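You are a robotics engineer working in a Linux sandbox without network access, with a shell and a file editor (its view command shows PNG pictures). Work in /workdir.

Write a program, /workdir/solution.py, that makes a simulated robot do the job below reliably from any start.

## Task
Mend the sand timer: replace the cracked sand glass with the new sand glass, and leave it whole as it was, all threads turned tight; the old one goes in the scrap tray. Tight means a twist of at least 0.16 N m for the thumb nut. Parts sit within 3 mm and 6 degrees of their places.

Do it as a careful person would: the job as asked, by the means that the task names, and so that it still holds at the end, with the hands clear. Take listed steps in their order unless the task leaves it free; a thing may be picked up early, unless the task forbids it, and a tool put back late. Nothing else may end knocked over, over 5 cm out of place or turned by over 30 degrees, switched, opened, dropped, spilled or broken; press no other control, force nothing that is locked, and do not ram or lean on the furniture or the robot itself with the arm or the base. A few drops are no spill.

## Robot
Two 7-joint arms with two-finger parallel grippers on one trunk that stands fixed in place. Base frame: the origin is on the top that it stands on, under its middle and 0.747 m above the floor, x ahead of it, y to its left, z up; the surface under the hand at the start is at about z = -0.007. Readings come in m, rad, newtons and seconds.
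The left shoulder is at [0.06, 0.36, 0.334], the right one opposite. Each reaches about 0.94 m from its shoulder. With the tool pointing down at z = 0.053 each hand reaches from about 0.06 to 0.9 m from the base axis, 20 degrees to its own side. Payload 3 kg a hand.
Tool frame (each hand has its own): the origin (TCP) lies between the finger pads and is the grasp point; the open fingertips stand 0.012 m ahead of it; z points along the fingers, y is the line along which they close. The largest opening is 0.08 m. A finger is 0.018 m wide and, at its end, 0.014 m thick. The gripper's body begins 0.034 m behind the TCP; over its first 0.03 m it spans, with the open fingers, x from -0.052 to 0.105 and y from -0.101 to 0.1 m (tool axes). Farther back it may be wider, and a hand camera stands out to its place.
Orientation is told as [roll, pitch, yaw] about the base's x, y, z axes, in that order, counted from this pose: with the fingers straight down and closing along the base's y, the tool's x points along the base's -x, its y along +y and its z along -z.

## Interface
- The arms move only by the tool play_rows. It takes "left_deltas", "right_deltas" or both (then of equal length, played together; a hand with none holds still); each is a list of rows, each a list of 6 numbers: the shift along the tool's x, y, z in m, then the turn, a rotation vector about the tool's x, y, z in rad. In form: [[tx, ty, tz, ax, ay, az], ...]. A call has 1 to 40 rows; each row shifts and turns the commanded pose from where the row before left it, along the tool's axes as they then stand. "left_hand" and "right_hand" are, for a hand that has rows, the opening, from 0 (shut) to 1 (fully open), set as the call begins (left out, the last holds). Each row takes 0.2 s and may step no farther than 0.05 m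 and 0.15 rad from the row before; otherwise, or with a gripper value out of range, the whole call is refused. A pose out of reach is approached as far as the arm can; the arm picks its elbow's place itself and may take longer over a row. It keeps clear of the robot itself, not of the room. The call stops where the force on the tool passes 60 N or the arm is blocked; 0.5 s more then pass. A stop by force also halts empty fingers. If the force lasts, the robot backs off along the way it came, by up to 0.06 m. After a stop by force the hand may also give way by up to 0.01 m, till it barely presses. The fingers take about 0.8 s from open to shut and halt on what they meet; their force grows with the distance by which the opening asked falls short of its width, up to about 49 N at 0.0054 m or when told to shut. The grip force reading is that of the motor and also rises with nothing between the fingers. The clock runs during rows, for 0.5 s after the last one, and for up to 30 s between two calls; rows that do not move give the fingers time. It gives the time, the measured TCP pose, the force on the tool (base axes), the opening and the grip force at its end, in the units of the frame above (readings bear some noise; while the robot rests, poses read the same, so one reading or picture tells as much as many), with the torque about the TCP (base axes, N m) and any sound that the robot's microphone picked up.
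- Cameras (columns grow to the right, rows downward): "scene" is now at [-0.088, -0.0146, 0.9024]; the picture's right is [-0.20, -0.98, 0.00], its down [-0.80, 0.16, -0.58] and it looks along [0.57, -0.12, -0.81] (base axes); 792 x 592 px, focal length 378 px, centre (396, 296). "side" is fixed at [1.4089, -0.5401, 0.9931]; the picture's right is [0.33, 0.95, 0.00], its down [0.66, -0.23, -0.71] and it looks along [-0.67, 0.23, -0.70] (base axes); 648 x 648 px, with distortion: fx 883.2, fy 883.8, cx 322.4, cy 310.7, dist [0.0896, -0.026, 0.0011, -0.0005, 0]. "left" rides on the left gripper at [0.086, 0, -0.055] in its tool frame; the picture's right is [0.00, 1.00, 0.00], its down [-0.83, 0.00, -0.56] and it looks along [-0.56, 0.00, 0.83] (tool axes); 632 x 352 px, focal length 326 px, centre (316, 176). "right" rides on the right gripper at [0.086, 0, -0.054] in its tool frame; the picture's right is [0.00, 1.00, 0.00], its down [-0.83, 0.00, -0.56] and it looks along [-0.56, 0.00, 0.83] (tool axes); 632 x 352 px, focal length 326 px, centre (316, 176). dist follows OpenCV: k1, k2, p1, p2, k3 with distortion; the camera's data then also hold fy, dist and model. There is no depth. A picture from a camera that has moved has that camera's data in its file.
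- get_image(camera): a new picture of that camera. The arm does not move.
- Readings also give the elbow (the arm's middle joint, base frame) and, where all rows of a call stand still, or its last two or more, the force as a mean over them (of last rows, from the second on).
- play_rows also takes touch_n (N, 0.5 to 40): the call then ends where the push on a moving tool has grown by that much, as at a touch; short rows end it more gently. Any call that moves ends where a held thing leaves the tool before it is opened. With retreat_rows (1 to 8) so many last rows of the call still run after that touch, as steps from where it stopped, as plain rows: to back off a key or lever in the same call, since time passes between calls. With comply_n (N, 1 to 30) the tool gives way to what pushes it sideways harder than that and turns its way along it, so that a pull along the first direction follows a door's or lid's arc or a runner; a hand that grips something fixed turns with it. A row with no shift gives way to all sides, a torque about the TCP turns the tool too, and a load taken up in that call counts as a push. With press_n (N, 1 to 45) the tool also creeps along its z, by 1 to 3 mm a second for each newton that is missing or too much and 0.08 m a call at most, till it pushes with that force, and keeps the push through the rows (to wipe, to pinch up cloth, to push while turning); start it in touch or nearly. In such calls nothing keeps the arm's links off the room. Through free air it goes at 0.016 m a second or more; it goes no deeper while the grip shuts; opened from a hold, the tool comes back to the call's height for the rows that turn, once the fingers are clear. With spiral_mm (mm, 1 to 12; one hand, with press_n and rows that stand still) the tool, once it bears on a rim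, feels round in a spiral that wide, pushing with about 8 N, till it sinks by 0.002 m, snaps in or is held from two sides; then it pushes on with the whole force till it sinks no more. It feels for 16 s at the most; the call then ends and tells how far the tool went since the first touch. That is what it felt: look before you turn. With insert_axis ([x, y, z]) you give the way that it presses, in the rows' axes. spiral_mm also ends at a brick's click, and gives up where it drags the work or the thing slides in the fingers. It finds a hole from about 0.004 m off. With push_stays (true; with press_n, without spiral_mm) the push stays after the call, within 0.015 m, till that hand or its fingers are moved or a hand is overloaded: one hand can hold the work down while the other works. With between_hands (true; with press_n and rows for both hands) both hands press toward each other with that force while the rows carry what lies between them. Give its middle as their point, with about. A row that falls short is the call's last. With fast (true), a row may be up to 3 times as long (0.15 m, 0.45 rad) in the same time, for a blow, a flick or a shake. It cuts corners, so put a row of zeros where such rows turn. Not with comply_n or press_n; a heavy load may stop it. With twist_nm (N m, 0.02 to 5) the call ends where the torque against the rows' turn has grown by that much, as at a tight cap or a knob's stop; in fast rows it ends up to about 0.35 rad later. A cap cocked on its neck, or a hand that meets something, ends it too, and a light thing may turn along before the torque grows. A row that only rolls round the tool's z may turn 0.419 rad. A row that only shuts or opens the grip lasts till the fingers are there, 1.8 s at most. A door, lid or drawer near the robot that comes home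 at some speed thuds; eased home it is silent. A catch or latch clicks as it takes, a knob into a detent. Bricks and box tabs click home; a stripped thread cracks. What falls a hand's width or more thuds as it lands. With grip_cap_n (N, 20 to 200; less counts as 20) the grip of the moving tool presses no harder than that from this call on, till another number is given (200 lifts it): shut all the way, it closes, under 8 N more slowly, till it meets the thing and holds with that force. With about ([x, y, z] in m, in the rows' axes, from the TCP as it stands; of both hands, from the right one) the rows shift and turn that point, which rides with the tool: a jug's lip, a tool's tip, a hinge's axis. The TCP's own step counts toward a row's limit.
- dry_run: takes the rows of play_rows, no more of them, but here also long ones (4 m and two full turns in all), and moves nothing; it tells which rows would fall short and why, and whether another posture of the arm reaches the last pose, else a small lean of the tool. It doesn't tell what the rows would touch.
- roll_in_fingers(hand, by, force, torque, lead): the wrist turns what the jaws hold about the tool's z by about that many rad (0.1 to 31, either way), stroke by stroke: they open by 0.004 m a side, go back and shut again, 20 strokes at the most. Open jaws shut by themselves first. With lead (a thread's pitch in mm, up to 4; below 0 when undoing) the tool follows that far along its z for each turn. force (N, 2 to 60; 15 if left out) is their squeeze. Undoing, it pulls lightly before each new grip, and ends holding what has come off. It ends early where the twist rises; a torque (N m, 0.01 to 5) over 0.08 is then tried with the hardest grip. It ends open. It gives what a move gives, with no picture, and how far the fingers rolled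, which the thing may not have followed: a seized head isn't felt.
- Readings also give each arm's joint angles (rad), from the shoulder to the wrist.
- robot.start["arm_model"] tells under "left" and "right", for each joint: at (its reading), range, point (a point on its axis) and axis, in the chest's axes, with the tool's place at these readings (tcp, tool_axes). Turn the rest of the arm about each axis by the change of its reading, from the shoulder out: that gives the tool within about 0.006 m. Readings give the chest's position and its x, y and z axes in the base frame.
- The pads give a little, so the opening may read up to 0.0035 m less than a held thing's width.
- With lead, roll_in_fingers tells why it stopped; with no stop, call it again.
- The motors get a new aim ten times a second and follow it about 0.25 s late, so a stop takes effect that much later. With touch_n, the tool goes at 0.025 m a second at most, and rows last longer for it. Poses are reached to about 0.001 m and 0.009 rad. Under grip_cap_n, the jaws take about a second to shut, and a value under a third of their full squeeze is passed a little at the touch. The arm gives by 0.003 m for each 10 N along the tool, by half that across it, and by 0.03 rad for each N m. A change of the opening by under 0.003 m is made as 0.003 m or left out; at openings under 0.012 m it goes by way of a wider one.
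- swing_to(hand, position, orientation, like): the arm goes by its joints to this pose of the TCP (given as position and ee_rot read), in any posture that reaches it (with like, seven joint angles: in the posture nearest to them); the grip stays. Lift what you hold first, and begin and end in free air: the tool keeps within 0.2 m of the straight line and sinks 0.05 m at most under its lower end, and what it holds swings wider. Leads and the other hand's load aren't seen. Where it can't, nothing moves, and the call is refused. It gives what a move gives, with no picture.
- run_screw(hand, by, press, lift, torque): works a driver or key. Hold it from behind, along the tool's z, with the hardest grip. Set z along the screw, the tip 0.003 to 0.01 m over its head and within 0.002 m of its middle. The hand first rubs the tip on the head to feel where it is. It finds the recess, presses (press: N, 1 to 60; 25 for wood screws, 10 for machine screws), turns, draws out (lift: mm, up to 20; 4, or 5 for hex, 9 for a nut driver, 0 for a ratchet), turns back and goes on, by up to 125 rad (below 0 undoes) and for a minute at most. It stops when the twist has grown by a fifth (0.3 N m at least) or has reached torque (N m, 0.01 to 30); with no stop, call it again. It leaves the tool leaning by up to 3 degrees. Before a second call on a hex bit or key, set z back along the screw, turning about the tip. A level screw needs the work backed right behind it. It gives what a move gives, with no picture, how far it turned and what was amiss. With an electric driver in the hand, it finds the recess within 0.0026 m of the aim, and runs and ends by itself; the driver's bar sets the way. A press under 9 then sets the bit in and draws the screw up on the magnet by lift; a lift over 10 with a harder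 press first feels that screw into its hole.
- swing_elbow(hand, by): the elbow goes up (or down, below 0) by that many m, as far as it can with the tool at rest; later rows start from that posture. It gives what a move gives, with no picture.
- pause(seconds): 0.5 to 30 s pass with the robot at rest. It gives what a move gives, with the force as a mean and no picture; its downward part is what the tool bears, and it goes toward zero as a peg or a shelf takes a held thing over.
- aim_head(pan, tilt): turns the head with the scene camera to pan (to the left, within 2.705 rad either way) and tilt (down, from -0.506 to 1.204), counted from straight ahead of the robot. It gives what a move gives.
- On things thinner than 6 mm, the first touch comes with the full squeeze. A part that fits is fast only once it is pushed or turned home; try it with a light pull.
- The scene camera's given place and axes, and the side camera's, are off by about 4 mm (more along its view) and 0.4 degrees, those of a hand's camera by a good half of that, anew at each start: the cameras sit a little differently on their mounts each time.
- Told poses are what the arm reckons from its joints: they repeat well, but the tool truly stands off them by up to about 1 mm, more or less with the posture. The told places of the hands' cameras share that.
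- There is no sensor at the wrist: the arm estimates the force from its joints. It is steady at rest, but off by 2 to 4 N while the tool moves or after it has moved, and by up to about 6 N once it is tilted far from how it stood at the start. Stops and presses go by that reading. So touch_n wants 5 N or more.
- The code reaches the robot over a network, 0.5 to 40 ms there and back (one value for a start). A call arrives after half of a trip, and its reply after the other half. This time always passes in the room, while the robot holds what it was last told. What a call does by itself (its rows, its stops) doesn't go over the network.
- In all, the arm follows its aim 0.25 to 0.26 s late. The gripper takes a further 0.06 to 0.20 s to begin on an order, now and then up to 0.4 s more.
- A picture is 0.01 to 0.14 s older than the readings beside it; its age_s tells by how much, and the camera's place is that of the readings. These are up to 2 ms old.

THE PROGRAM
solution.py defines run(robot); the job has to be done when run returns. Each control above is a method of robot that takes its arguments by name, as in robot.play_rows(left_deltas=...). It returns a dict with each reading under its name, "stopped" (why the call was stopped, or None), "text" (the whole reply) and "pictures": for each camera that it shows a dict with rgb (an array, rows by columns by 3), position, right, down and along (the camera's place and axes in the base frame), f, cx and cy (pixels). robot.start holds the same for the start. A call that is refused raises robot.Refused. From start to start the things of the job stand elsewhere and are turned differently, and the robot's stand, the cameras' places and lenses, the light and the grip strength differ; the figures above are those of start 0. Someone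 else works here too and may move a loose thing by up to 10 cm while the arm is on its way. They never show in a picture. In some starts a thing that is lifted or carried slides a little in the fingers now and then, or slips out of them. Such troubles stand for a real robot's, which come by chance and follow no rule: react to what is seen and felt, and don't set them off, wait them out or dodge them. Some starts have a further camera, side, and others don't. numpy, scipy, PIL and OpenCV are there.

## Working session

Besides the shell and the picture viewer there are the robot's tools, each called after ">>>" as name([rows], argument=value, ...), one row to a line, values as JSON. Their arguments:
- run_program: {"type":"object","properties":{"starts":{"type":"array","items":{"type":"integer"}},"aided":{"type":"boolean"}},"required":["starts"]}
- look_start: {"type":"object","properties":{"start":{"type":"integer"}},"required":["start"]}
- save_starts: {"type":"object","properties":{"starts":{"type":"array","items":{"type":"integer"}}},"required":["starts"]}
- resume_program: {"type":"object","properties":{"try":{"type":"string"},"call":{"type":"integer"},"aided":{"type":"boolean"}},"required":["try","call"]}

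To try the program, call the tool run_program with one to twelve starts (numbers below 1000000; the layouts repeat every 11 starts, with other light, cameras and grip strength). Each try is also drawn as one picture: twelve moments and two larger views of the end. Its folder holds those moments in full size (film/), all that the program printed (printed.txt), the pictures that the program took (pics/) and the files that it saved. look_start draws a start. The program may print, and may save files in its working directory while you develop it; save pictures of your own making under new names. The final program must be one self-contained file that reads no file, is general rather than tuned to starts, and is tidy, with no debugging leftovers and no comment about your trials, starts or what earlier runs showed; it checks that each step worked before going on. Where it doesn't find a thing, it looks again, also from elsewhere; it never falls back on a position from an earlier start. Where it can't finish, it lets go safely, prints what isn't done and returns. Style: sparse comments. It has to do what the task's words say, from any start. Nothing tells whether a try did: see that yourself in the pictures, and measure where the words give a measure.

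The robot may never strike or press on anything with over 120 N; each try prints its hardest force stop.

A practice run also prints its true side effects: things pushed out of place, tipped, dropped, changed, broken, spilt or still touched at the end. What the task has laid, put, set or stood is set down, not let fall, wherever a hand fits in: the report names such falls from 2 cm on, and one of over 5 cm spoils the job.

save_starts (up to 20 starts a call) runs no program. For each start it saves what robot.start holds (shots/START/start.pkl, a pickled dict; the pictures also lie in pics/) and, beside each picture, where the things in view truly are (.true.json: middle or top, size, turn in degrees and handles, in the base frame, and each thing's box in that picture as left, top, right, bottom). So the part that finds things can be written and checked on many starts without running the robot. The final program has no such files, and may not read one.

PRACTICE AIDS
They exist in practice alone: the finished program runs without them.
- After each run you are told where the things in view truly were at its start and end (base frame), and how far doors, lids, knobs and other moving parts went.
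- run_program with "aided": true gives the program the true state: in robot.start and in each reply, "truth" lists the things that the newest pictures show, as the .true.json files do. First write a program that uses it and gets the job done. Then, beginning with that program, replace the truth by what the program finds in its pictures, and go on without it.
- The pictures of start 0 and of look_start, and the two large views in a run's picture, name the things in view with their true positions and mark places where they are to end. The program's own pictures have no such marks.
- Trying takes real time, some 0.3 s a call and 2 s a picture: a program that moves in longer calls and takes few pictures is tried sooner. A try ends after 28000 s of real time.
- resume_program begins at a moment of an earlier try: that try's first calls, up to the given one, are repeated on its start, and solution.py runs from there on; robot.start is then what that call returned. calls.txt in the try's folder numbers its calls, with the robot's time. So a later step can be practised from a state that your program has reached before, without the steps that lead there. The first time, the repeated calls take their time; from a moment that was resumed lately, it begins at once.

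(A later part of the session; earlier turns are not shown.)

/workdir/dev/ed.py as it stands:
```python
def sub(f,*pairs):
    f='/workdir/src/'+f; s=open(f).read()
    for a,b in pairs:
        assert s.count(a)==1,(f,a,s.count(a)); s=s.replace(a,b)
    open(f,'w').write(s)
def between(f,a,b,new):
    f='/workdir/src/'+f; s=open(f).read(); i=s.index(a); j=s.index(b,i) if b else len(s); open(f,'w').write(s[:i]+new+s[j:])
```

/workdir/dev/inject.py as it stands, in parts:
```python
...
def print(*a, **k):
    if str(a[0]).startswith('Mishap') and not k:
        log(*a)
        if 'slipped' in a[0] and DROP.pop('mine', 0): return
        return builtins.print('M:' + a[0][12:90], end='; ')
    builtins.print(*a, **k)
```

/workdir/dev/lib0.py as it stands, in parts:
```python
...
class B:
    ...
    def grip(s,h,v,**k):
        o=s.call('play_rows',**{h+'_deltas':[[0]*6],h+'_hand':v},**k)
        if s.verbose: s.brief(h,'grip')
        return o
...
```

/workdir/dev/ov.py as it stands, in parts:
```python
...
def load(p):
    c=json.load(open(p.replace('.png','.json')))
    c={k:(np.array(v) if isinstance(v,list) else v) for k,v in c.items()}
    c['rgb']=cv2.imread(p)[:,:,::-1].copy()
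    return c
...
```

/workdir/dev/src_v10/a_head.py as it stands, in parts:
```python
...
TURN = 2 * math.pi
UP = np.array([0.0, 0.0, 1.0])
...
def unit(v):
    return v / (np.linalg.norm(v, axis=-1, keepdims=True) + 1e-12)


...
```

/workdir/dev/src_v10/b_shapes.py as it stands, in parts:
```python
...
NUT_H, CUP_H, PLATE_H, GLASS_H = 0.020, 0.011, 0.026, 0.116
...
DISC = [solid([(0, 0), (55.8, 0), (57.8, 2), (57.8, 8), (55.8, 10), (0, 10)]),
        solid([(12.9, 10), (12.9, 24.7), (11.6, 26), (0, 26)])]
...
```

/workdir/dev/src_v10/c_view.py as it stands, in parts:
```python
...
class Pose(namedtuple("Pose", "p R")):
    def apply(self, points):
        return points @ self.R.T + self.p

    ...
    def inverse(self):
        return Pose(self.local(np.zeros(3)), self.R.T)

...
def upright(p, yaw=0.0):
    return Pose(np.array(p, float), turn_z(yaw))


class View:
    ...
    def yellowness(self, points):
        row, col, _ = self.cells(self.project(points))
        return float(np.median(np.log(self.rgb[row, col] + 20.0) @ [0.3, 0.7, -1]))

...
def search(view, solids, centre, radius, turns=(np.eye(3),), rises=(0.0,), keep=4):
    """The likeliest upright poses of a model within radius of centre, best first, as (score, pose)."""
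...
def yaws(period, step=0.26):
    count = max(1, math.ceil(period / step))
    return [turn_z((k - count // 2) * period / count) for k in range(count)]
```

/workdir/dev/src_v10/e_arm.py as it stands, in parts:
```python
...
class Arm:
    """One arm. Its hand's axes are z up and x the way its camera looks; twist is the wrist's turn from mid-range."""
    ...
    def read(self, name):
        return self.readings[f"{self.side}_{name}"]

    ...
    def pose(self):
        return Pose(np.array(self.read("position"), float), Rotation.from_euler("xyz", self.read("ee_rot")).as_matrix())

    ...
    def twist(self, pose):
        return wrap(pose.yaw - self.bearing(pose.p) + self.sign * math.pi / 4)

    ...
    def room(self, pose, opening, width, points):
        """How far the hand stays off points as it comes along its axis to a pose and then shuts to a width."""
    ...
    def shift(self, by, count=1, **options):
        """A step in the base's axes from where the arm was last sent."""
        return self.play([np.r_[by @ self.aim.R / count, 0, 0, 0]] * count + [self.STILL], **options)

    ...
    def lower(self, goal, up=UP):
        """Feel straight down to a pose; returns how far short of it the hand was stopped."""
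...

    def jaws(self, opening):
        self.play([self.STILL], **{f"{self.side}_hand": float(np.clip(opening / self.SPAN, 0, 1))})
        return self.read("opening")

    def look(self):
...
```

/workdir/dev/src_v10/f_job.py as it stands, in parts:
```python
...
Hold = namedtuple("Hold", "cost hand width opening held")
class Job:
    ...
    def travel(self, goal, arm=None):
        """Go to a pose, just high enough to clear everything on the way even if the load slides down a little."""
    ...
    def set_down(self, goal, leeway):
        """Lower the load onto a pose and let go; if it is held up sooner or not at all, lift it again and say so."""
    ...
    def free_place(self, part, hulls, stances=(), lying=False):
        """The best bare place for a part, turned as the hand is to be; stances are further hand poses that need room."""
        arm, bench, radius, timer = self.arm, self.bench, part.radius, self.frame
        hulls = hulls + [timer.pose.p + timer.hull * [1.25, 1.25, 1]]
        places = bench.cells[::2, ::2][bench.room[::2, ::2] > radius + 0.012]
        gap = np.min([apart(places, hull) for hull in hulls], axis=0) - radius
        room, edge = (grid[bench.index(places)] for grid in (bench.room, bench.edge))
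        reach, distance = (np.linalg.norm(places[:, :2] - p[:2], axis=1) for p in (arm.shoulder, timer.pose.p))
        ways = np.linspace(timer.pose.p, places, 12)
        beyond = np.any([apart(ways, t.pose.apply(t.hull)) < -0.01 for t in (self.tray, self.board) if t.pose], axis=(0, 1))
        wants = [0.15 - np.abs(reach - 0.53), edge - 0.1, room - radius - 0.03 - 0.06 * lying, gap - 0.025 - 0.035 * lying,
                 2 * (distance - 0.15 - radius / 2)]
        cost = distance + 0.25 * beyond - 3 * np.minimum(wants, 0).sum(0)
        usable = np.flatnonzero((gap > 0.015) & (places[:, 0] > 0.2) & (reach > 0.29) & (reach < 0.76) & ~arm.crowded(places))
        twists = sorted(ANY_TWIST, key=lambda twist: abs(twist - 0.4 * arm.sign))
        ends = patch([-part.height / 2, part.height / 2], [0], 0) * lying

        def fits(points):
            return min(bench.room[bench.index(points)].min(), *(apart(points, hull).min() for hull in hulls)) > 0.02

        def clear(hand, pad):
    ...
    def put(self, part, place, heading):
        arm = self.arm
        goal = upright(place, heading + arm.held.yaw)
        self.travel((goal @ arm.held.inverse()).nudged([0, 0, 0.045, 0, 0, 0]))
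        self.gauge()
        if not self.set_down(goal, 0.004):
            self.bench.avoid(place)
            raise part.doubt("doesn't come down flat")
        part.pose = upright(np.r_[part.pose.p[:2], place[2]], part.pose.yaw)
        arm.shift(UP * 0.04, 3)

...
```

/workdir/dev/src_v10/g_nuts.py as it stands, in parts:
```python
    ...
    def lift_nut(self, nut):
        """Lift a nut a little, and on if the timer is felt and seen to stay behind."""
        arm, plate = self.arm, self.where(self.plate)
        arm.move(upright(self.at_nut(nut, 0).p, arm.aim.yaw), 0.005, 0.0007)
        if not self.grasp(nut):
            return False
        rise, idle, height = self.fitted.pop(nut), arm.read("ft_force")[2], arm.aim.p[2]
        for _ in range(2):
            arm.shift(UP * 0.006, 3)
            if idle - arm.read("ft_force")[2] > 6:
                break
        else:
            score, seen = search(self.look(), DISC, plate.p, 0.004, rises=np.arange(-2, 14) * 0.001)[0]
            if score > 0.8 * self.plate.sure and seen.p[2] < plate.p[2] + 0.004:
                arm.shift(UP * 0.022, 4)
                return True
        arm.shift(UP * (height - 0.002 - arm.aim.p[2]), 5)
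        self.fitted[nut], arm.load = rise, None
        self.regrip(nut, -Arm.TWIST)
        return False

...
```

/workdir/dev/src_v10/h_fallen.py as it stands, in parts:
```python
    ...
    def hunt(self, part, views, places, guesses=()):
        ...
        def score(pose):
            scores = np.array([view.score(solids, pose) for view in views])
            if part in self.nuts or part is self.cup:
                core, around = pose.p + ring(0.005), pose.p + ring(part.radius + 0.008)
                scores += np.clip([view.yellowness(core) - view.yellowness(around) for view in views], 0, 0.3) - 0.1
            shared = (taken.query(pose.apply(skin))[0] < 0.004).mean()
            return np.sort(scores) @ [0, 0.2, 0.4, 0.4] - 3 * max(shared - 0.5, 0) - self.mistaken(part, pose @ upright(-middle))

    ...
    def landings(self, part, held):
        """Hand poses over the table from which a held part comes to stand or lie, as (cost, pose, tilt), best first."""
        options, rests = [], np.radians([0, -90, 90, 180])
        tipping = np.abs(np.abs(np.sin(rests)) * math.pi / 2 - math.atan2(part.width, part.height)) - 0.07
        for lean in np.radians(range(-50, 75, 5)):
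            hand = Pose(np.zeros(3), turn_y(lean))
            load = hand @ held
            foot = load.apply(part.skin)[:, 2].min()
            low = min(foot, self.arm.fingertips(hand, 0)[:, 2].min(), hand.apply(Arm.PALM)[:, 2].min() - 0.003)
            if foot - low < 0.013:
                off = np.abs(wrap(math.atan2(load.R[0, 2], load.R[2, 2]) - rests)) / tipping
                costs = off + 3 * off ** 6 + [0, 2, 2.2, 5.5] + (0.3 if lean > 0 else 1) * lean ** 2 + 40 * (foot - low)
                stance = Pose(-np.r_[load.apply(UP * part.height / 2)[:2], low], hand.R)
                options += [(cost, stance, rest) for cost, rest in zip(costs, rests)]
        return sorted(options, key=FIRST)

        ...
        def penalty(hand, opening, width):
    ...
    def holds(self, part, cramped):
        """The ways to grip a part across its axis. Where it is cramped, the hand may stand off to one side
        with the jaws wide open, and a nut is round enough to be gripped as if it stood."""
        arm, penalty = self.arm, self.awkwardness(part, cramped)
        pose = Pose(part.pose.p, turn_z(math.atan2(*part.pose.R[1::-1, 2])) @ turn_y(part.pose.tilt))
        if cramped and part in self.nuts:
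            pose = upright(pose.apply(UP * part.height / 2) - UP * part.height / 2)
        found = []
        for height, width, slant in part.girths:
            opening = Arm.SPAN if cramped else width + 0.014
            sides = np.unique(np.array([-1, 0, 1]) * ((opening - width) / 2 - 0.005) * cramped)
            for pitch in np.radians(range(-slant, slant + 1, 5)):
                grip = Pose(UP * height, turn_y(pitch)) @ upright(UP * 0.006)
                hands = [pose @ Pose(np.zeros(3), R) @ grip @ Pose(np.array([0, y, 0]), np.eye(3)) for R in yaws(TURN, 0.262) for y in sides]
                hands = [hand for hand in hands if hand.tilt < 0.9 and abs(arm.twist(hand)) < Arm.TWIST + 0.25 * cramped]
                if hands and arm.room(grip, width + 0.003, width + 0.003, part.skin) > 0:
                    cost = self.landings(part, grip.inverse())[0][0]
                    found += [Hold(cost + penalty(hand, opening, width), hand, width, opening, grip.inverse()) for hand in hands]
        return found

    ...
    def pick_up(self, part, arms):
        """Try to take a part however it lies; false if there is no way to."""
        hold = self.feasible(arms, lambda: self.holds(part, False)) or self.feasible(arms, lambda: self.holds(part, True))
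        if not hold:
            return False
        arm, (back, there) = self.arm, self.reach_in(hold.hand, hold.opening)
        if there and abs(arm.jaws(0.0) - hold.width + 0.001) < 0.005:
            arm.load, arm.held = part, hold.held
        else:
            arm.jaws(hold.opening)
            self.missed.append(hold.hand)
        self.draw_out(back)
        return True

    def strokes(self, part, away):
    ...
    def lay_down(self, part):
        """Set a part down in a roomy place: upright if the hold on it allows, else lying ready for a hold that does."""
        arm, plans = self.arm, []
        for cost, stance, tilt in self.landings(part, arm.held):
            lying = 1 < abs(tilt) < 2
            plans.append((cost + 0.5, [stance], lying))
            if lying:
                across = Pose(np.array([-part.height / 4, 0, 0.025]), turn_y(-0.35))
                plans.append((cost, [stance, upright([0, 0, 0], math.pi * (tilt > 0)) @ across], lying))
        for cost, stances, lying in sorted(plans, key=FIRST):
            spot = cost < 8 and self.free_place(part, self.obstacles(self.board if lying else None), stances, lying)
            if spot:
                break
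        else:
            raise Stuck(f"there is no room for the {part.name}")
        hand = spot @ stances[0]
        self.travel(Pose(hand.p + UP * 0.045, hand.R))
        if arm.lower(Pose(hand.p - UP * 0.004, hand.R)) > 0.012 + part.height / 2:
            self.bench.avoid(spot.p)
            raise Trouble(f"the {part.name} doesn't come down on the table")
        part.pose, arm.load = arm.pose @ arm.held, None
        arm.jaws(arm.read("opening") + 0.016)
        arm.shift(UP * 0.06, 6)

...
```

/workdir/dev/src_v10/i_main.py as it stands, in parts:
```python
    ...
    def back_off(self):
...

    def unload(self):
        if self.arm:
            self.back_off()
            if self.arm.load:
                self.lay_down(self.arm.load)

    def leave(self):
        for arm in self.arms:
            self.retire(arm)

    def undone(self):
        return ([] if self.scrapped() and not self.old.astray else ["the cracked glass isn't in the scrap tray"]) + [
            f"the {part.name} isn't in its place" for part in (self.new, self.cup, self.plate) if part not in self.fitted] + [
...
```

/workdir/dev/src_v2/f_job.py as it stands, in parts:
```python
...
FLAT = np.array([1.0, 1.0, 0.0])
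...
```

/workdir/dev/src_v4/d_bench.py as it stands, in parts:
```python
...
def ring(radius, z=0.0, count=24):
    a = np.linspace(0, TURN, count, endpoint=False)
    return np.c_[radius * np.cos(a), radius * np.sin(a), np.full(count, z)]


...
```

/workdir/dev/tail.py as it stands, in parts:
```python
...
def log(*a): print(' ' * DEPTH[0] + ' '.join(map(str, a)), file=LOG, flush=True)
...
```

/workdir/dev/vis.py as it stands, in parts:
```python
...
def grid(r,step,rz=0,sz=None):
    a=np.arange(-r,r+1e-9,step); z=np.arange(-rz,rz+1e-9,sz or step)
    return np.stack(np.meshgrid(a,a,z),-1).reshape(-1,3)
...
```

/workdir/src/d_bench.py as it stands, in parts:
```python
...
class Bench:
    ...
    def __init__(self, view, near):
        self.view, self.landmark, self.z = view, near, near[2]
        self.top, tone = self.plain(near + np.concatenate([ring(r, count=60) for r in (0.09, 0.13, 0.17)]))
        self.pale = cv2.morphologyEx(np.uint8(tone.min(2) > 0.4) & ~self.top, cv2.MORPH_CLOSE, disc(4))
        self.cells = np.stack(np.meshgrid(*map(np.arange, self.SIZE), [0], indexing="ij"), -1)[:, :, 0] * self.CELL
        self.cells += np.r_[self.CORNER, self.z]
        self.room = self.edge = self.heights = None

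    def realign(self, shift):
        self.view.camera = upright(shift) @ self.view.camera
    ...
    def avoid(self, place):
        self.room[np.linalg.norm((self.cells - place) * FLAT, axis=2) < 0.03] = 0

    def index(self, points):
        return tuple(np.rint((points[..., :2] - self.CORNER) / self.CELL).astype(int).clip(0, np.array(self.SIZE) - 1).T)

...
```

View /tmp/m.png

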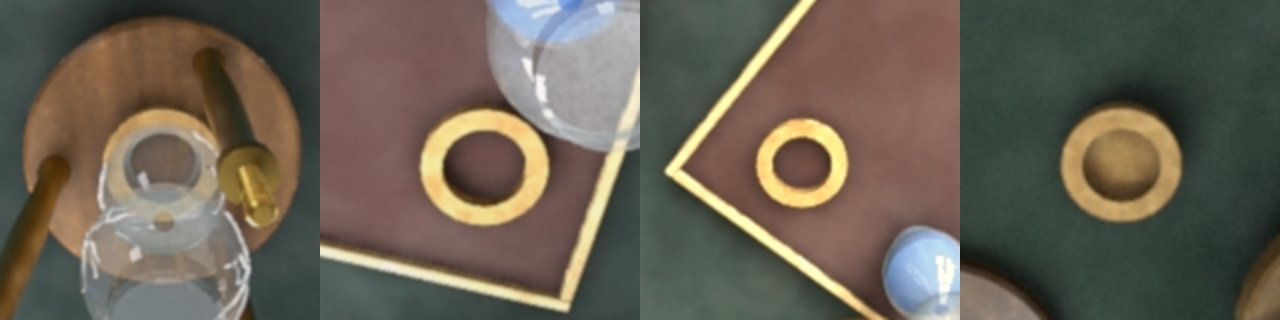

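```bash
cd /workdir; cat > v/heft.py <<'E'
import glob,re,numpy as np
out=[]
for f in sorted(glob.glob('/workdir/runs/05[235]_*/log.txt')):
    L=open(f).read().split('\n'); i=0
    for i,l in enumerate(L):
        if '> pick_up' in l:
            rows=[]
            for m in L[i+1:]:
                if '= pick_up' in m or 'Mishap' in m: break
                g=re.search(r' F \[([^\]]*)\].* o([\d.]+) g(-?\d+)',m)
                if g: rows.append((np.array(g[1].split(','),float),float(g[2]),'uch_n' in m,int(g[3])))
            k=[j for j,r in enumerate(rows) if r[2]]
            if k and rows[-1][3]>20 and '= pick_up' in m: out.append((rows[k[0]-1][0][2]-rows[-1][0][2],rows[-2][0][2]-rows[-1][0][2],-rows[-1][0][2],f.split('/')[-2],l.split()[2]))
for c in range(3):
    v=sorted(out,key=lambda o:o[c]); print(len(v),np.percentile([o[c] for o in v],[5,50,90]).round(1),[(round(o[c],1),o[3][-2:],o[4]) for o in v[-9:]])
E
python v/heft.py
```

```text
28 [-0.3  1.2  3.1] [(np.float64(2.1), '81', 'cracked'), (np.float64(2.1), '82', 'third'), (np.float64(2.4), '82', 'cup'), (np.float64(2.6), '82', 'second'), (np.float64(2.9), '82', 'third'), (np.float64(3.1), '89', 'third'), (np.float64(3.2), '82', 'third'), (np.float64(3.5), '85', 'cup'), (np.float64(8.6), '87', 'first')]
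28 [-0.4  1.4  3. ] [(np.float64(1.9), '82', 'third'), (np.float64(2.2), '89', 'first'), (np.float64(2.5), '82', 'cup'), (np.float64(2.7), '82', 'second'), (np.float64(2.9), '85', 'cup'), (np.float64(2.9), '82', 'third'), (np.float64(3.3), '85', 'third'), (np.float64(3.5), '89', 'third'), (np.float64(8.5), '87', 'first')]
28 [-1.   0.4  2.4] [(np.float64(1.0), '79', 'cup'), (np.float64(1.1), '89', 'third'), (np.float64(1.5), '89', 'first'), (np.float64(1.6), '82', 'third'), (np.float64(2.0), '81', 'cup'), (np.float64(2.0), '82', 'second'), (np.float64(3.2), '81', 'cracked'), (np.float64(3.9), '85', 'cup'), (np.float64(6.8), '87', 'first')]
```

```bash
cd /workdir; python - <<'E'
exec(open('/workdir/dev/ed.py').read())
sub('d_bench.py',
("        self.room = self.edge = self.heights = None\n","        self.room = self.edge = self.heights = None\n        self.untried = np.ones(self.SIZE)\n"),
("        self.room[np.linalg.norm((self.cells - place) * FLAT, axis=2) < 0.03] = 0\n",
 "        self.untried = np.minimum(self.untried, np.linalg.norm((self.cells - place) * FLAT, axis=2))\n"))
sub('f_job.py',
("        room, edge = (grid[bench.index(places)] for grid in (bench.room, bench.edge))\n",
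 "        room, edge, untried = (grid[bench.index(places)] for grid in (bench.room, bench.edge, bench.untried))\n"),
("                 2 * (distance - 0.15 - radius / 2)]\n","                 2 * (distance - 0.15 - radius / 2), 3 * (untried - 2 * radius - 0.03)]\n"),
("        if not self.set_down(goal, 0.004):\n","        if not self.set_down(goal, NUT_H):\n"))
sub('e_arm.py',
("    def jaws(self, opening):\n",'''    def heft(self, up=UP):
        """Lift what is gripped a little; false if it is much heavier than any part."""
        idle = self.read("ft_force")[2]
        for _ in range(2):
            self.shift(up * 0.006, 3)
            if idle - self.read("ft_force")[2] > 6:
                return False
        return True

    def jaws(self, opening):
'''))
between('g_nuts.py',"        rise, idle, height = self.fitted.pop(nut)","        arm.shift(UP * (height - 0.002",
'''        rise, height = self.fitted.pop(nut), arm.aim.p[2]
        if arm.heft():
            score, seen = search(self.look(), DISC, plate.p, 0.004, rises=np.arange(-2, 14) * 0.001)[0]
            if score > 0.8 * self.plate.sure and seen.p[2] < plate.p[2] + 0.004:
                arm.shift(UP * 0.022, 4)
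                return True
''')
sub('h_fallen.py',
('''                core, around = pose.p + ring(0.005), pose.p + ring(part.radius + 0.008)
                scores += np.clip([view.yellowness(core) - view.yellowness(around) for view in views], 0, 0.3) - 0.1
''','''                zones = pose.p + ring(0.005), pose.apply(skin), pose.p + ring(part.radius + 0.008)
                core, whole, around = np.array([[view.yellowness(zone) for view in views] for zone in zones])
                scores += np.clip(core - around, 0, 0.3) - 0.1 - 2 * np.maximum(whole - core, 0) * (part is self.cup)
'''),
("math.atan2(part.width, part.height)) - 0.07\n","math.atan2(sole, part.height)) - 0.07\n"),
("        options, rests = [], np.radians([0, -90, 90, 180])\n","        options, rests, sole = [], np.radians([0, -90, 90, 180]), 2 * part.solids[0].profile[1, 0]\n"),
('''                hands = [pose @ Pose(np.zeros(3), R) @ grip @ Pose(np.array([0, y, 0]), np.eye(3)) for R in yaws(TURN, 0.262) for y in sides]
                hands = [hand for hand in hands if hand.tilt < 0.9 and abs(arm.twist(hand)) < Arm.TWIST + 0.25 * cramped]
''','''                hands = [(pose @ Pose(np.zeros(3), R) @ grip @ upright([0, y, 0]), y) for R in yaws(TURN, 0.262) for y in sides]
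                hands = [(hand, y) for hand, y in hands if hand.tilt < 0.9 and abs(arm.twist(hand)) < Arm.TWIST + 0.25 * cramped]
'''),
('''                    found += [Hold(cost + penalty(hand, opening, width), hand, width, opening, grip.inverse()) for hand in hands]
''','''                    found += [Hold(cost + penalty(hand, opening, -1 if y else width), hand, width, opening, grip.inverse())
                              for hand, y in hands]
'''),
('''            arm.load, arm.held = part, hold.held
        else:
            arm.jaws(hold.opening)
''','''            arm.load, arm.held = part, hold.held
            if not arm.heft(unit(back)):
                arm.shift(hold.hand.p - arm.aim.p, 5)
                arm.load = None
        if not arm.load:
            arm.jaws(hold.opening)
'''),
('''        hand = spot @ stances[0]
        self.travel(Pose(hand.p + UP * 0.045, hand.R))
        if arm.lower(Pose(hand.p - UP * 0.004, hand.R)) > 0.012 + part.height / 2:
            self.bench.avoid(spot.p)
            raise Trouble''','''        try:
            self.release(spot @ stances[0])
        except Trouble:
            self.bench.avoid(spot.p)
            raise

    def release(self, hand):
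        arm, part = self.arm, self.arm.load
        self.travel(Pose(hand.p + UP * 0.045, hand.R))
        if arm.lower(Pose(hand.p - UP * 0.004, hand.R)) > 0.012 + part.height / 2:
            raise Trouble'''))
between('i_main.py',"    def unload(self):","    def leave(self):",
'''    def unload(self):
        """Set down what is still held; if there is no other room, where it was taken from."""
        arm = self.arm
        if arm:
            self.back_off()
        if arm and arm.load:
            try:
                self.lay_down(arm.load)
            except Stuck:
                self.release(arm.load.pose @ arm.held.inverse())

''')
E
grep -n "Mishap\|HUNT 1\|> turn_over\|> roll_out\|> pick_up\|= turn_over\|= pick_up\|= roll_out\|INJECT" runs/055_start78/log.txt | cut -c1-150 | tail -50
```

```text
825: INJECTED DROP second thumb nut
832:Mishap: the second thumb nut slipped out of the fingers
884:  HUNT 1 secon s0.91 e1.0 t0/0 r45 z177 3s
1194: INJECTED DROP third thumb nut
1201:Mishap: the third thumb nut slipped out of the fingers
1257:  HUNT 1 third s0.94 e0.9 t0/0 r291 z11 2s
1369: INJECTED DROP top plate
1376:Mishap: the top plate slipped out of the fingers
1427:  HUNT 1 top p s0.82 e1.0 t179/180 r225 z14 14s
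1431: > turn_over top plate (right left)
1465: = turn_over top plate (right left) -> True 
1508:  HUNT 1 top p s0.82 e0.7 t179/180 r237 z14 16s
1512: > turn_over top plate (right left)
1523:Mishap: the right arm met something
1576:  HUNT 1 top p s0.82 e0.6 t179/180 r237 z14 14s
1580: > turn_over top plate (right left)
1613: = turn_over top plate (right left) -> True 
1658:  HUNT 1 top p s0.82 e1.0 t179/180 r243 z14 9s
1662: > turn_over top plate (right left)
1695: = turn_over top plate (right left) -> True 
1738:  HUNT 1 top p s0.79 e1.4 t179/180 r250 z14 18s
1742: > turn_over top plate (left right)
1800:Mishap: the left arm doesn't reach [ 0.75 -0.16  0.09]
1857:  HUNT 1 top p s0.80 e710.1 t179/-1 r485 z3 12s
1861: > turn_over top plate (right left)
1895: = turn_over top plate (right left) -> True 
1940:  HUNT 1 top p s0.79 e1.0 t179/180 r271 z14 20s
1944: > turn_over top plate (right left)
1977: = turn_over top plate (right left) -> True 
2022:  HUNT 1 top p s0.79 e734.7 t179/-1 r485 z3 21s
2026: > turn_over top plate (left right)
2056:Mishap: the left arm doesn't reach [ 0.76 -0.18  0.1 ]
2132:  HUNT 1 top p s0.20 e793.8 t176/0 r376 z-725 10s
2193:  HUNT 1 top p s0.10 e848.7 t0/0 r376 z-725 9s
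2254:  HUNT 1 top p s0.25 e847.8 t0/0 r376 z-725 3s
```

```bash
cd /workdir; sed -n '1428,1465p;1512,1523p;1778,1800p;2036,2056p' runs/055_start78/log.txt | grep -v "^ *~" | sed 's/ H \[[^]]*\]//' | cut -c1-190; cat v/pic.py | head -30
```

```text
 = locate top plate 0.2 -> [646.2,-112.1,24.2]y-149.9t179.5 
 = seated top plate -> False 
 = handy top plate -> False 
 > turn_over top plate (right left)
  = free_place top plate ([0.0,31.2,91.8]y0.0t20.1 [0.0,-41.7,45.7]y0.0t40.1) [640.0,-200.0,-3.1]y140.6
  > reach_in [611.0,-89.8,43.8]y57.6t40.1 0.08
   . 661 t1003 r 1 [0.0,0.0,0.0] 0.00 _hand=1 > p [626.1,-81.5,135.1] [-0.1,20.0,-54.9] F [-1.5,-0.8,-1.0] Tz-0.07 q [0.59,0.56,-0.23] o80.0 g0
   . 662 t1007 r 17 [30.9,5.7,6.2] -1.65 > p [589.5,-76.2,129.4] [-40.1,-0.2,57.5] F [-1.1,1.2,-2.0] Tz-0.16 q [1.02,0.47,-0.46] o80.0 g0
   . 663 swing_to right [0.64,0.43,-0.06,2.11,-1.18,0.66,0.58]
   . 664 t1009 r 3 [0.1,35.3,41.7] -0.00 > p [589.2,-76.4,74.2] [-39.9,-0.1,57.5] F [-2.3,0.6,-1.5] Tz0.03 q [0.66,0.55,-0.08] o80.0 g0
   . 665 t1014 r 21 [0.0,-0.0,39.7] 0.00 uch_n=5 > p [610.6,-89.7,44.1] [-39.9,-0.1,57.5] F [-1.2,2.0,-0.5] Tz-0.14 q [0.64,0.65,-0.11] o80.0 g0
   = lower [611.0,-89.8,43.8]y57.6t40.1 [-543.9,345.2,764.8] -> 0.0004675 
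  = reach_in [611.0,-89.8,43.8]y57.6t40.1 0.08 -> ([-21.8,13.8,30.6] True) 
  . 666 t1015 r 4 [0.0,-12.6,10.3] 0.00 > p [624.3,-98.5,43.7] [-39.8,-0.1,57.5] F [-1.0,1.0,-1.0] Tz-0.03 q [0.61,0.66,-0.12] o80.0 g0 the right forearm leant on something, up to 7 N
  . 667 t1017 r 4 [-0.0,-14.2,-9.1] 0.00 > p [629.1,-100.8,60.1] [-39.8,-0.1,57.5] F [-2.4,0.8,-2.6] Tz-0.16 q [0.60,0.63,-0.11] o80.0 g0
  . 668 t1018 r 5 [0.0,-19.6,-9.7] 0.00 > p [636.2,-106.3,79.9] [-39.9,-0.1,57.5] F [-1.2,1.5,-2.6] Tz-0.13 q [0.59,0.59,-0.11] o80.0 g0
  . 669 t1020 r 5 [-0.0,-21.0,-5.4] 0.00 > p [647.2,-112.2,97.4] [-39.9,-0.1,57.5] F [-2.7,1.4,-2.5] Tz-0.22 q [0.56,0.56,-0.10] o80.0 g0
  . 670 t1021 r 5 [-0.0,-23.3,4.8] 0.00 > p [665.6,-123.8,107.5] [-30.1,-0.1,57.6] F [-1.8,1.3,-2.5] Tz-0.17 q [0.41,0.56,-0.00] o80.0 g0
  . 671 t1023 r 6 [-0.0,-24.8,12.6] 0.00 > p [688.3,-138.8,104.4] [-8.8,-0.2,57.7] F [-1.6,0.4,0.1] Tz-0.13 q [0.09,0.64,0.28] o80.0 g0
  . 672 t1024 r 5 [0.0,-12.8,12.6] -0.00 > p [700.3,-146.3,93.3] [0.1,-0.1,57.8] F [-0.7,0.4,0.6] Tz-0.05 q [0.00,0.73,0.36] o80.0 g0
  . 673 t1026 r 1 [0.0,0.0,0.0] 0.00 _hand=0 > p [700.3,-146.2,93.3] [0.1,-0.1,57.8] F [-0.7,0.4,0.6] Tz-0.06 q [0.00,0.73,0.36] o0.0 g28
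  . 674 t1027 r 1 [0.0,0.0,0.0] 0.00 _hand=1 > p [700.3,-146.2,93.2] [0.1,-0.1,57.8] F [-0.8,0.5,0.6] Tz-0.05 q [0.00,0.73,0.36] o79.8 g0
  . 675 t1030 r 11 [-0.0,-0.0,-60.0] 0.00 > p [700.1,-146.3,153.2] [0.1,-0.1,57.8] F [-0.1,-1.3,-2.2] Tz-0.19 q [-0.02,0.63,0.40] o79.8 g0
 = turn_over top plate (right left) -> True 
 > turn_over top plate (right left)
  = free_place top plate ([0.0,31.2,91.8]y0.0t20.1 [0.0,-41.7,45.7]y0.0t40.1) [640.0,-200.0,-3.1]y140.6
  > reach_in [628.4,-101.0,43.8]y57.6t40.1 0.08
   . 700 t1097 r 1 [0.0,0.0,0.0] 0.00 _hand=1 > p [644.0,-92.2,136.1] [-0.2,20.1,-56.3] F [0.0,-1.0,-0.4] Tz-0.17 q [0.35,0.58,0.00] o79.8 g0
   . 701 t1101 r 17 [31.3,5.0,6.9] -1.67 > p [606.2,-87.4,129.5] [-40.1,-0.2,57.5] F [-1.0,1.4,-1.7] Tz-0.16 q [0.72,0.45,-0.18] o79.8 g0
   . 702 t1102 r 3 [0.0,35.6,42.2] -0.00 > p [606.5,-86.9,74.6] [-40.1,-0.2,57.5] F [-1.1,0.0,-0.8] Tz0.12 q [0.73,0.58,-0.20] o79.8 g0
   . 703 t1108 r 22 [-0.0,-0.0,40.3] 0.00 uch_n=5 > p [628.6,-98.9,45.8] [-40.1,-0.4,57.6] F [-1.0,-0.3,-0.5] Tz-0.02 q [0.70,0.67,-0.22] o79.8 g0 the right forearm leant on something, up to
Mishap: the right arm met something
   . 828 swing_to left [1.01,0.72,-0.36,1.75,-0.90,0.19,-0.11]
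   . 829 swing_to left [0.70,0.69,0.00,1.71,-1.25,0.35,0.07]
   . 830 t1413 l 4 [0.0,-41.8,49.6] -0.00 > p [616.0,-130.7,73.6] [40.2,0.0,-100.8] F [-2.3,-0.2,-0.5] Tz0.00 q [0.75,0.83,-0.07] o80.0 g0
   . 831 t1418 l 22 [-0.0,0.0,40.0] 0.00 uch_n=5 > p [641.8,-135.3,43.9] [40.2,0.0,-100.8] F [-3.1,-0.8,0.8] Tz0.18 q [0.72,0.95,-0.06] o80.0 g0
   = lower [641.9,-135.5,43.4]y-100.8t40.1 [-632.8,120.7,764.8] -> 0.0004261 
  = reach_in [641.9,-135.5,43.4]y-100.8t40.1 0.08 -> ([-25.3,4.8,30.6] True) 
  . 832 t1419 l 4 [-0.0,12.6,10.0] -0.00 > p [657.6,-138.1,44.0] [40.2,0.0,-100.8] F [-2.4,-0.3,-1.3] Tz-0.08 q [0.69,0.98,-0.03] o80.0 g0
  . 833 t1420 l 4 [-0.0,14.1,-9.0] 0.00 > p [662.1,-139.3,60.0] [40.2,0.0,-100.8] F [-0.9,-0.3,-0.3] Tz-0.06 q [0.68,0.96,-0.01] o80.0 g0
  . 834 t1422 l 5 [0.0,19.6,-9.7] -0.00 > p [671.3,-141.0,80.0] [40.2,0.0,-100.7] F [-1.7,0.0,-2.2] Tz0.02 q [0.65,0.94,0.02] o80.0 g0
  . 835 t1423 l 5 [0.0,21.0,-5.3] -0.00 > p [683.6,-143.3,97.8] [40.2,0.0,-100.8] F [-1.3,-1.1,-1.6] Tz0.01 q [0.62,0.93,0.06] o80.0 g0
  . 836 t1425 l 5 [-0.0,23.3,4.8] 0.00 > p [704.8,-147.5,107.4] [29.8,-0.1,-100.9] F [-2.5,-0.4,-0.1] Tz0.02 q [0.48,1.01,0.28] o80.0 g0
  . 837 t1426 l 6 [0.0,24.8,12.6] -0.00 > p [728.2,-151.6,105.0] [11.7,0.0,-101.0] F [-2.2,-0.5,-0.8] Tz0.07 q [0.55,1.40,0.46] o80.0 g0
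  . 838 t1427 l 5 [0.0,16.3,13.3] 0.00 > p [727.1,-151.9,104.9] [11.6,0.1,-101.0] F [-2.7,-0.6,0.5] Tz-0.03 q [0.56,1.43,0.46] o80.0 g0
Mishap: the left arm doesn't reach [ 0.75 -0.16  0.09]
   . 953 t1714 l 31 [-597.7,-622.1,152.3] 2.08 > p [649.5,-155.0,82.1] [40.2,0.1,-100.9] F [-2.5,-0.9,1.8] Tz0.11 q [0.56,0.92,0.20] o80.0 g0
   . 954 t1715 l 2 [-0.0,-5.4,6.5] 0.00 > p [649.2,-154.8,73.8] [40.2,0.1,-100.9] F [-3.4,-0.2,-1.0] Tz0.12 q [0.56,0.94,0.19] o80.0 g0
   . 955 t1720 l 21 [-0.0,-0.0,39.7] 0.00 uch_n=5 > p [675.0,-158.9,43.0] [40.2,0.1,-100.9] F [-2.6,-0.8,0.2] Tz0.09 q [0.56,1.07,0.19] o80.0 g0
   = lower [674.5,-159.5,43.6]y-100.8t40.1 [-632.8,120.7,764.8] -> -0.0007006 
  = reach_in [674.5,-159.5,43.6]y-100.8t40.1 0.08 -> ([-25.3,4.8,30.6] True) 
  . 956 t1721 l 4 [-0.1,12.7,10.0] -0.00 > p [690.3,-162.5,43.7] [40.2,0.1,-100.9] F [-2.1,-1.0,-1.5] Tz0.07 q [0.54,1.12,0.21] o80.0 g0
  . 957 t1722 l 4 [-0.0,14.1,-9.0] 0.00 > p [695.2,-162.9,59.6] [40.2,0.1,-100.9] F [-2.6,0.1,1.4] Tz0.09 q [0.53,1.10,0.23] o80.0 g0
  . 958 t1724 l 5 [-0.1,19.6,-9.7] -0.00 > p [704.2,-165.3,79.8] [40.2,0.1,-100.9] F [-3.0,-1.4,-0.1] Tz0.00 q [0.52,1.09,0.25] o80.0 g0
  . 959 t1726 l 5 [-0.0,21.0,-5.3] 0.00 > p [716.3,-167.1,97.8] [40.2,0.1,-100.9] F [-2.9,-1.8,1.1] Tz0.16 q [0.50,1.09,0.28] o80.0 g0 heard: thud, thud
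  . 960 t1727 l 5 [0.0,23.3,4.8] 0.00 > p [737.8,-171.3,106.8] [30.3,-0.1,-100.5] F [-2.7,-0.4,1.5] Tz0.07 q [0.46,1.22,0.45] o80.0 g0
  . 961 t1728 l 6 [0.0,24.9,12.3] -0.00 > p [746.2,-173.1,106.3] [22.8,-0.1,-100.7] F [-3.2,0.7,0.9] Tz0.15 q [0.56,1.46,0.53] o80.0 g0
Mishap: the left arm doesn't reach [ 0.76 -0.18  0.1 ]
import json,glob
def pic(run,n):
    P=[p for p in json.load(open(f'/workdir/runs/{run}/pics.json')) if p['name']=='get_image']
    F=sorted((f for f in glob.glob(f'/workdir/runs/{run}/pics/*.png') if not f.split('/')[-1].startswith('000_')),key=lambda f:int(f.split('/')[-1].split('_')[0]))
    F=F[len(F)-len(P):]
    i=min(range(len(P)),key=lambda i:abs(P[i]['n']-n)); return F[i],P[i]
if __name__=='__main__':
    import sys; from mont import mont
    ns=list(map(int,sys.argv[3:])); mont([pic(sys.argv[1],n)[0] for n in ns],int(sys.argv[2]),'/tmp/m.png',1,[str(pic(sys.argv[1],n)[1]['n']) for n in ns])
```

```bash
cd /workdir; grep -n "Mishap\|HUNT 1\|> roll_out\|= turn_over\|= pick_up\|= roll_out\|INJECT\|> reach_in\|= locate\|= reach_in" runs/055_start86/log.txt | cut -c1-130 | tail -62 | head -45
```

```text
558: INJECTED DROP first thumb nut
565:Mishap: the first thumb nut slipped out of the fingers
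617:  HUNT 1 first s0.92 e1.5 t0/0 r239 z10 2s
618: = locate first thumb nut 0.2 -> [427.3,184.5,-9.2]y-0.0t0.5 
1251: INJECTED DROP top plate
1258:Mishap: the top plate slipped out of the fingers
1316:  HUNT 1 top p s0.77 e1.9 t162/162 r116 z15 8s
1317: = locate top plate 0.2 -> [512.9,-141.8,19.4]y60.0t162.5 
1322:  > reach_in [553.9,-134.0,36.8]y100.8t40.1 0.08
1335:  = reach_in [553.9,-134.0,36.8]y100.8t40.1 0.08 -> ([25.3,4.8,30.6] True) 
1356: = turn_over top plate (right left) -> True 
1405:  HUNT 1 top p s0.77 e1.7 t159/160 r115 z17 16s
1406: = locate top plate 0.2 -> [503.1,-148.2,20.8]y60.0t159.6 
1411:  > reach_in [544.1,-140.4,37.7]y100.8t40.1 0.08
1423:  = reach_in [544.1,-140.4,37.7]y100.8t40.1 0.08 -> ([25.3,4.8,30.6] True) 
1444: = turn_over top plate (right left) -> True 
1497:  HUNT 1 top p s0.77 e2.3 t157/157 r116 z19 8s
1498: = locate top plate 0.2 -> [493.8,-153.8,23.1]y60.0t157.1 
1535:  > reach_in [534.8,-146.0,37.9]y100.8t40.1 0.08
1546:  = reach_in [534.8,-146.0,37.9]y100.8t40.1 0.08 -> ([25.3,4.8,30.6] True) 
1567: = turn_over top plate (left right) -> True 
1622:  HUNT 1 top p s0.79 e2.1 t157/157 r116 z19 16s
1623: = locate top plate 0.2 -> [482.9,-158.2,23.4]y30.0t157.0 
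1634:  > reach_in [523.8,-150.4,38.0]y100.8t40.1 0.08
1646:  = reach_in [523.8,-150.4,38.0]y100.8t40.1 0.08 -> ([25.3,4.8,30.6] True) 
1667: = turn_over top plate (left right) -> True 
1715:  HUNT 1 top p s0.77 e1.5 t156/156 r113 z20 4s
1716: = locate top plate 0.2 -> [469.3,-158.7,23.9]y59.8t156.5 
1721:  > reach_in [510.2,-150.9,38.1]y100.8t40.1 0.08
1731:  = reach_in [510.2,-150.9,38.1]y100.8t40.1 0.08 -> ([25.3,4.8,30.6] True) 
1752: = turn_over top plate (right left) -> True 
1801:  HUNT 1 top p s0.71 e1.7 t158/158 r102 z19 21s
1802: = locate top plate 0.2 -> [450.8,-152.1,22.4]y120.0t158.1 
1807:  > reach_in [491.8,-144.3,38.1]y100.8t40.1 0.08
1820:  = reach_in [491.8,-144.3,38.1]y100.8t40.1 0.08 -> ([50.6,9.7,61.2] True) 
1841: = turn_over top plate (right left) -> True 
1890:  HUNT 1 top p s0.75 e1.8 t159/159 r101 z17 11s
1891: = locate top plate 0.2 -> [432.5,-153.7,21.2]y-178.9t159.7 
1900: = turn_over top plate (left right) -> False 
1902: = pick_up top plate (left right) -> False 
1903: > roll_out top plate (left right)
1904:  > reach_in [433.5,-143.6,61.5]y-122.3t24.1 0
1915:  = reach_in [433.5,-143.6,61.5]y-122.3t24.1 0 -> ([0.0,-24.5,54.8] True) 
1921: = roll_out top plate (left right) -> True 
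1967:  HUNT 1 top p s0.68 e1.1 t159/159 r101 z17 13s
```

```bash
cd /workdir; sed -n '1296,1356p' runs/055_start86/log.txt | grep -v "^ *~" | sed 's/ H \[[^]]*\]//' | cut -c1-170 | grep -v "swing_to" | tail -24; sed -n '1296,1316p;1385,1405p;1700,1715p' runs/055_start86/log.txt | grep get_image | cut -c1-20 | tr '\n' ' '
```

```text
 = locate top plate 0.2 -> [512.9,-141.8,19.4]y60.0t162.5 
 = seated top plate -> False 
 = handy top plate -> False 
 > turn_over top plate (right left)
  = free_place top plate ([0.0,-31.2,91.8]y0.0t20.1 [0.0,41.7,45.7]y0.0t40.1) [420.0,-420.0,-9.9]y-79.1
  > reach_in [553.9,-134.0,36.8]y100.8t40.1 0.08
   . 611 t919 r 1 [0.0,0.0,0.0] 0.00 _hand=1 > p [550.5,-132.9,163.2] [-0.1,19.9,-164.2] F [0.4,0.2,-0.7] Tz0.11 q [0.13,0.19,0.25] o80.0 g0
   . 612 t920 r 2 [1.9,0.0,-5.2] 0.00 > p [550.8,-133.0,168.9] [-0.1,20.0,-164.2] F [1.6,0.4,-2.0] Tz0.21 q [0.12,0.17,0.26] o80.0 g0
   . 614 t925 r 15 [20.6,-13.9,-2.1] 1.37 > p [578.6,-129.1,169.1] [40.1,0.0,101.0] F [-0.4,-2.1,0.7] Tz0.09 q [0.52,0.70,-0.19] o80.0 g0
   . 615 t926 r 5 [0.0,-65.3,77.4] 0.00 > p [579.0,-129.0,67.8] [40.1,0.0,101.1] F [1.2,0.2,0.2] Tz0.40 q [0.50,0.86,-0.15] o80.0 g0
   . 616 t931 r 22 [-0.0,-0.0,40.2] 0.00 uch_n=5 > p [554.5,-134.1,36.8] [40.1,0.0,101.1] F [0.6,-0.3,1.8] Tz0.37 q [0.52,0.85,-0.16] o80.0 g0
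   = lower [553.9,-134.0,36.8]y100.8t40.1 [632.8,120.7,764.8] -> 0.0003792 
  = reach_in [553.9,-134.0,36.8]y100.8t40.1 0.08 -> ([25.3,4.8,30.6] True) 
  . 617 t933 r 4 [-0.1,12.8,10.0] 0.00 > p [537.6,-136.6,37.6] [40.0,0.0,101.1] F [2.3,-0.6,0.5] Tz0.26 q [0.53,0.80,-0.16] o80.0 g0
  . 618 t934 r 4 [0.0,14.1,-9.0] 0.00 > p [533.3,-138.0,53.5] [40.0,0.0,101.1] F [0.3,-0.9,-0.3] Tz0.25 q [0.53,0.76,-0.16] o80.0 g0
  . 619 t936 r 5 [-0.0,19.6,-9.7] -0.00 > p [524.2,-139.7,73.4] [40.0,0.0,101.1] F [0.2,0.9,0.0] Tz0.34 q [0.54,0.69,-0.16] o80.0 g0
  . 620 t937 r 5 [0.0,21.0,-5.3] -0.00 > p [511.8,-142.5,91.4] [40.0,0.0,101.1] F [-0.4,-0.8,-1.0] Tz0.25 q [0.55,0.63,-0.16] o80.0 g0
  . 621 t939 r 5 [-0.0,23.3,4.8] -0.00 > p [490.4,-145.7,101.2] [30.1,-0.3,101.0] F [1.7,-0.3,-0.8] Tz0.15 q [0.58,0.45,-0.17] o80.0 g0
  . 622 t940 r 6 [-0.0,24.8,12.6] 0.00 > p [463.3,-150.9,98.2] [8.8,0.1,100.9] F [1.1,0.5,-0.9] Tz0.38 q [0.66,0.24,-0.18] o80.0 g0
  . 623 t942 r 5 [0.0,12.8,12.9] -0.00 > p [449.3,-153.7,87.2] [0.2,-0.1,100.8] F [0.8,0.3,-0.2] Tz0.24 q [0.69,0.21,-0.18] o80.0 g0
  . 624 t943 r 1 [0.0,0.0,0.0] 0.00 _hand=0 > p [449.4,-153.7,87.2] [0.2,-0.1,100.8] F [0.8,0.3,-0.2] Tz0.24 q [0.69,0.21,-0.18] o0.0 g44
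  . 625 t945 r 1 [0.0,0.0,0.0] 0.00 _hand=1 > p [449.4,-153.8,87.1] [0.2,-0.1,100.8] F [0.8,0.3,-0.1] Tz0.23 q [0.69,0.21,-0.18] o80.0 g0
  . 626 t948 r 12 [0.0,0.0,-60.0] 0.00 > p [449.5,-154.3,147.1] [0.2,-0.1,100.8] F [0.9,-0.3,-1.8] Tz0.25 q [0.69,0.03,-0.20] o80.0 g0
 = turn_over top plate (right left) -> True 
   . 600 get_image r    . 603 get_image r    . 606 get_image r    . 610 get_image r    . 641 get_image r    . 644 get_image r    . 647 get_image r    . 651 get_image r    . 792 get_image r    . 795 get_image r    . 798 get_image r 
```

```bash
cd /workdir/v; python pic.py 055_start86 2 600 603 606 610
```

```text
(no output)
```

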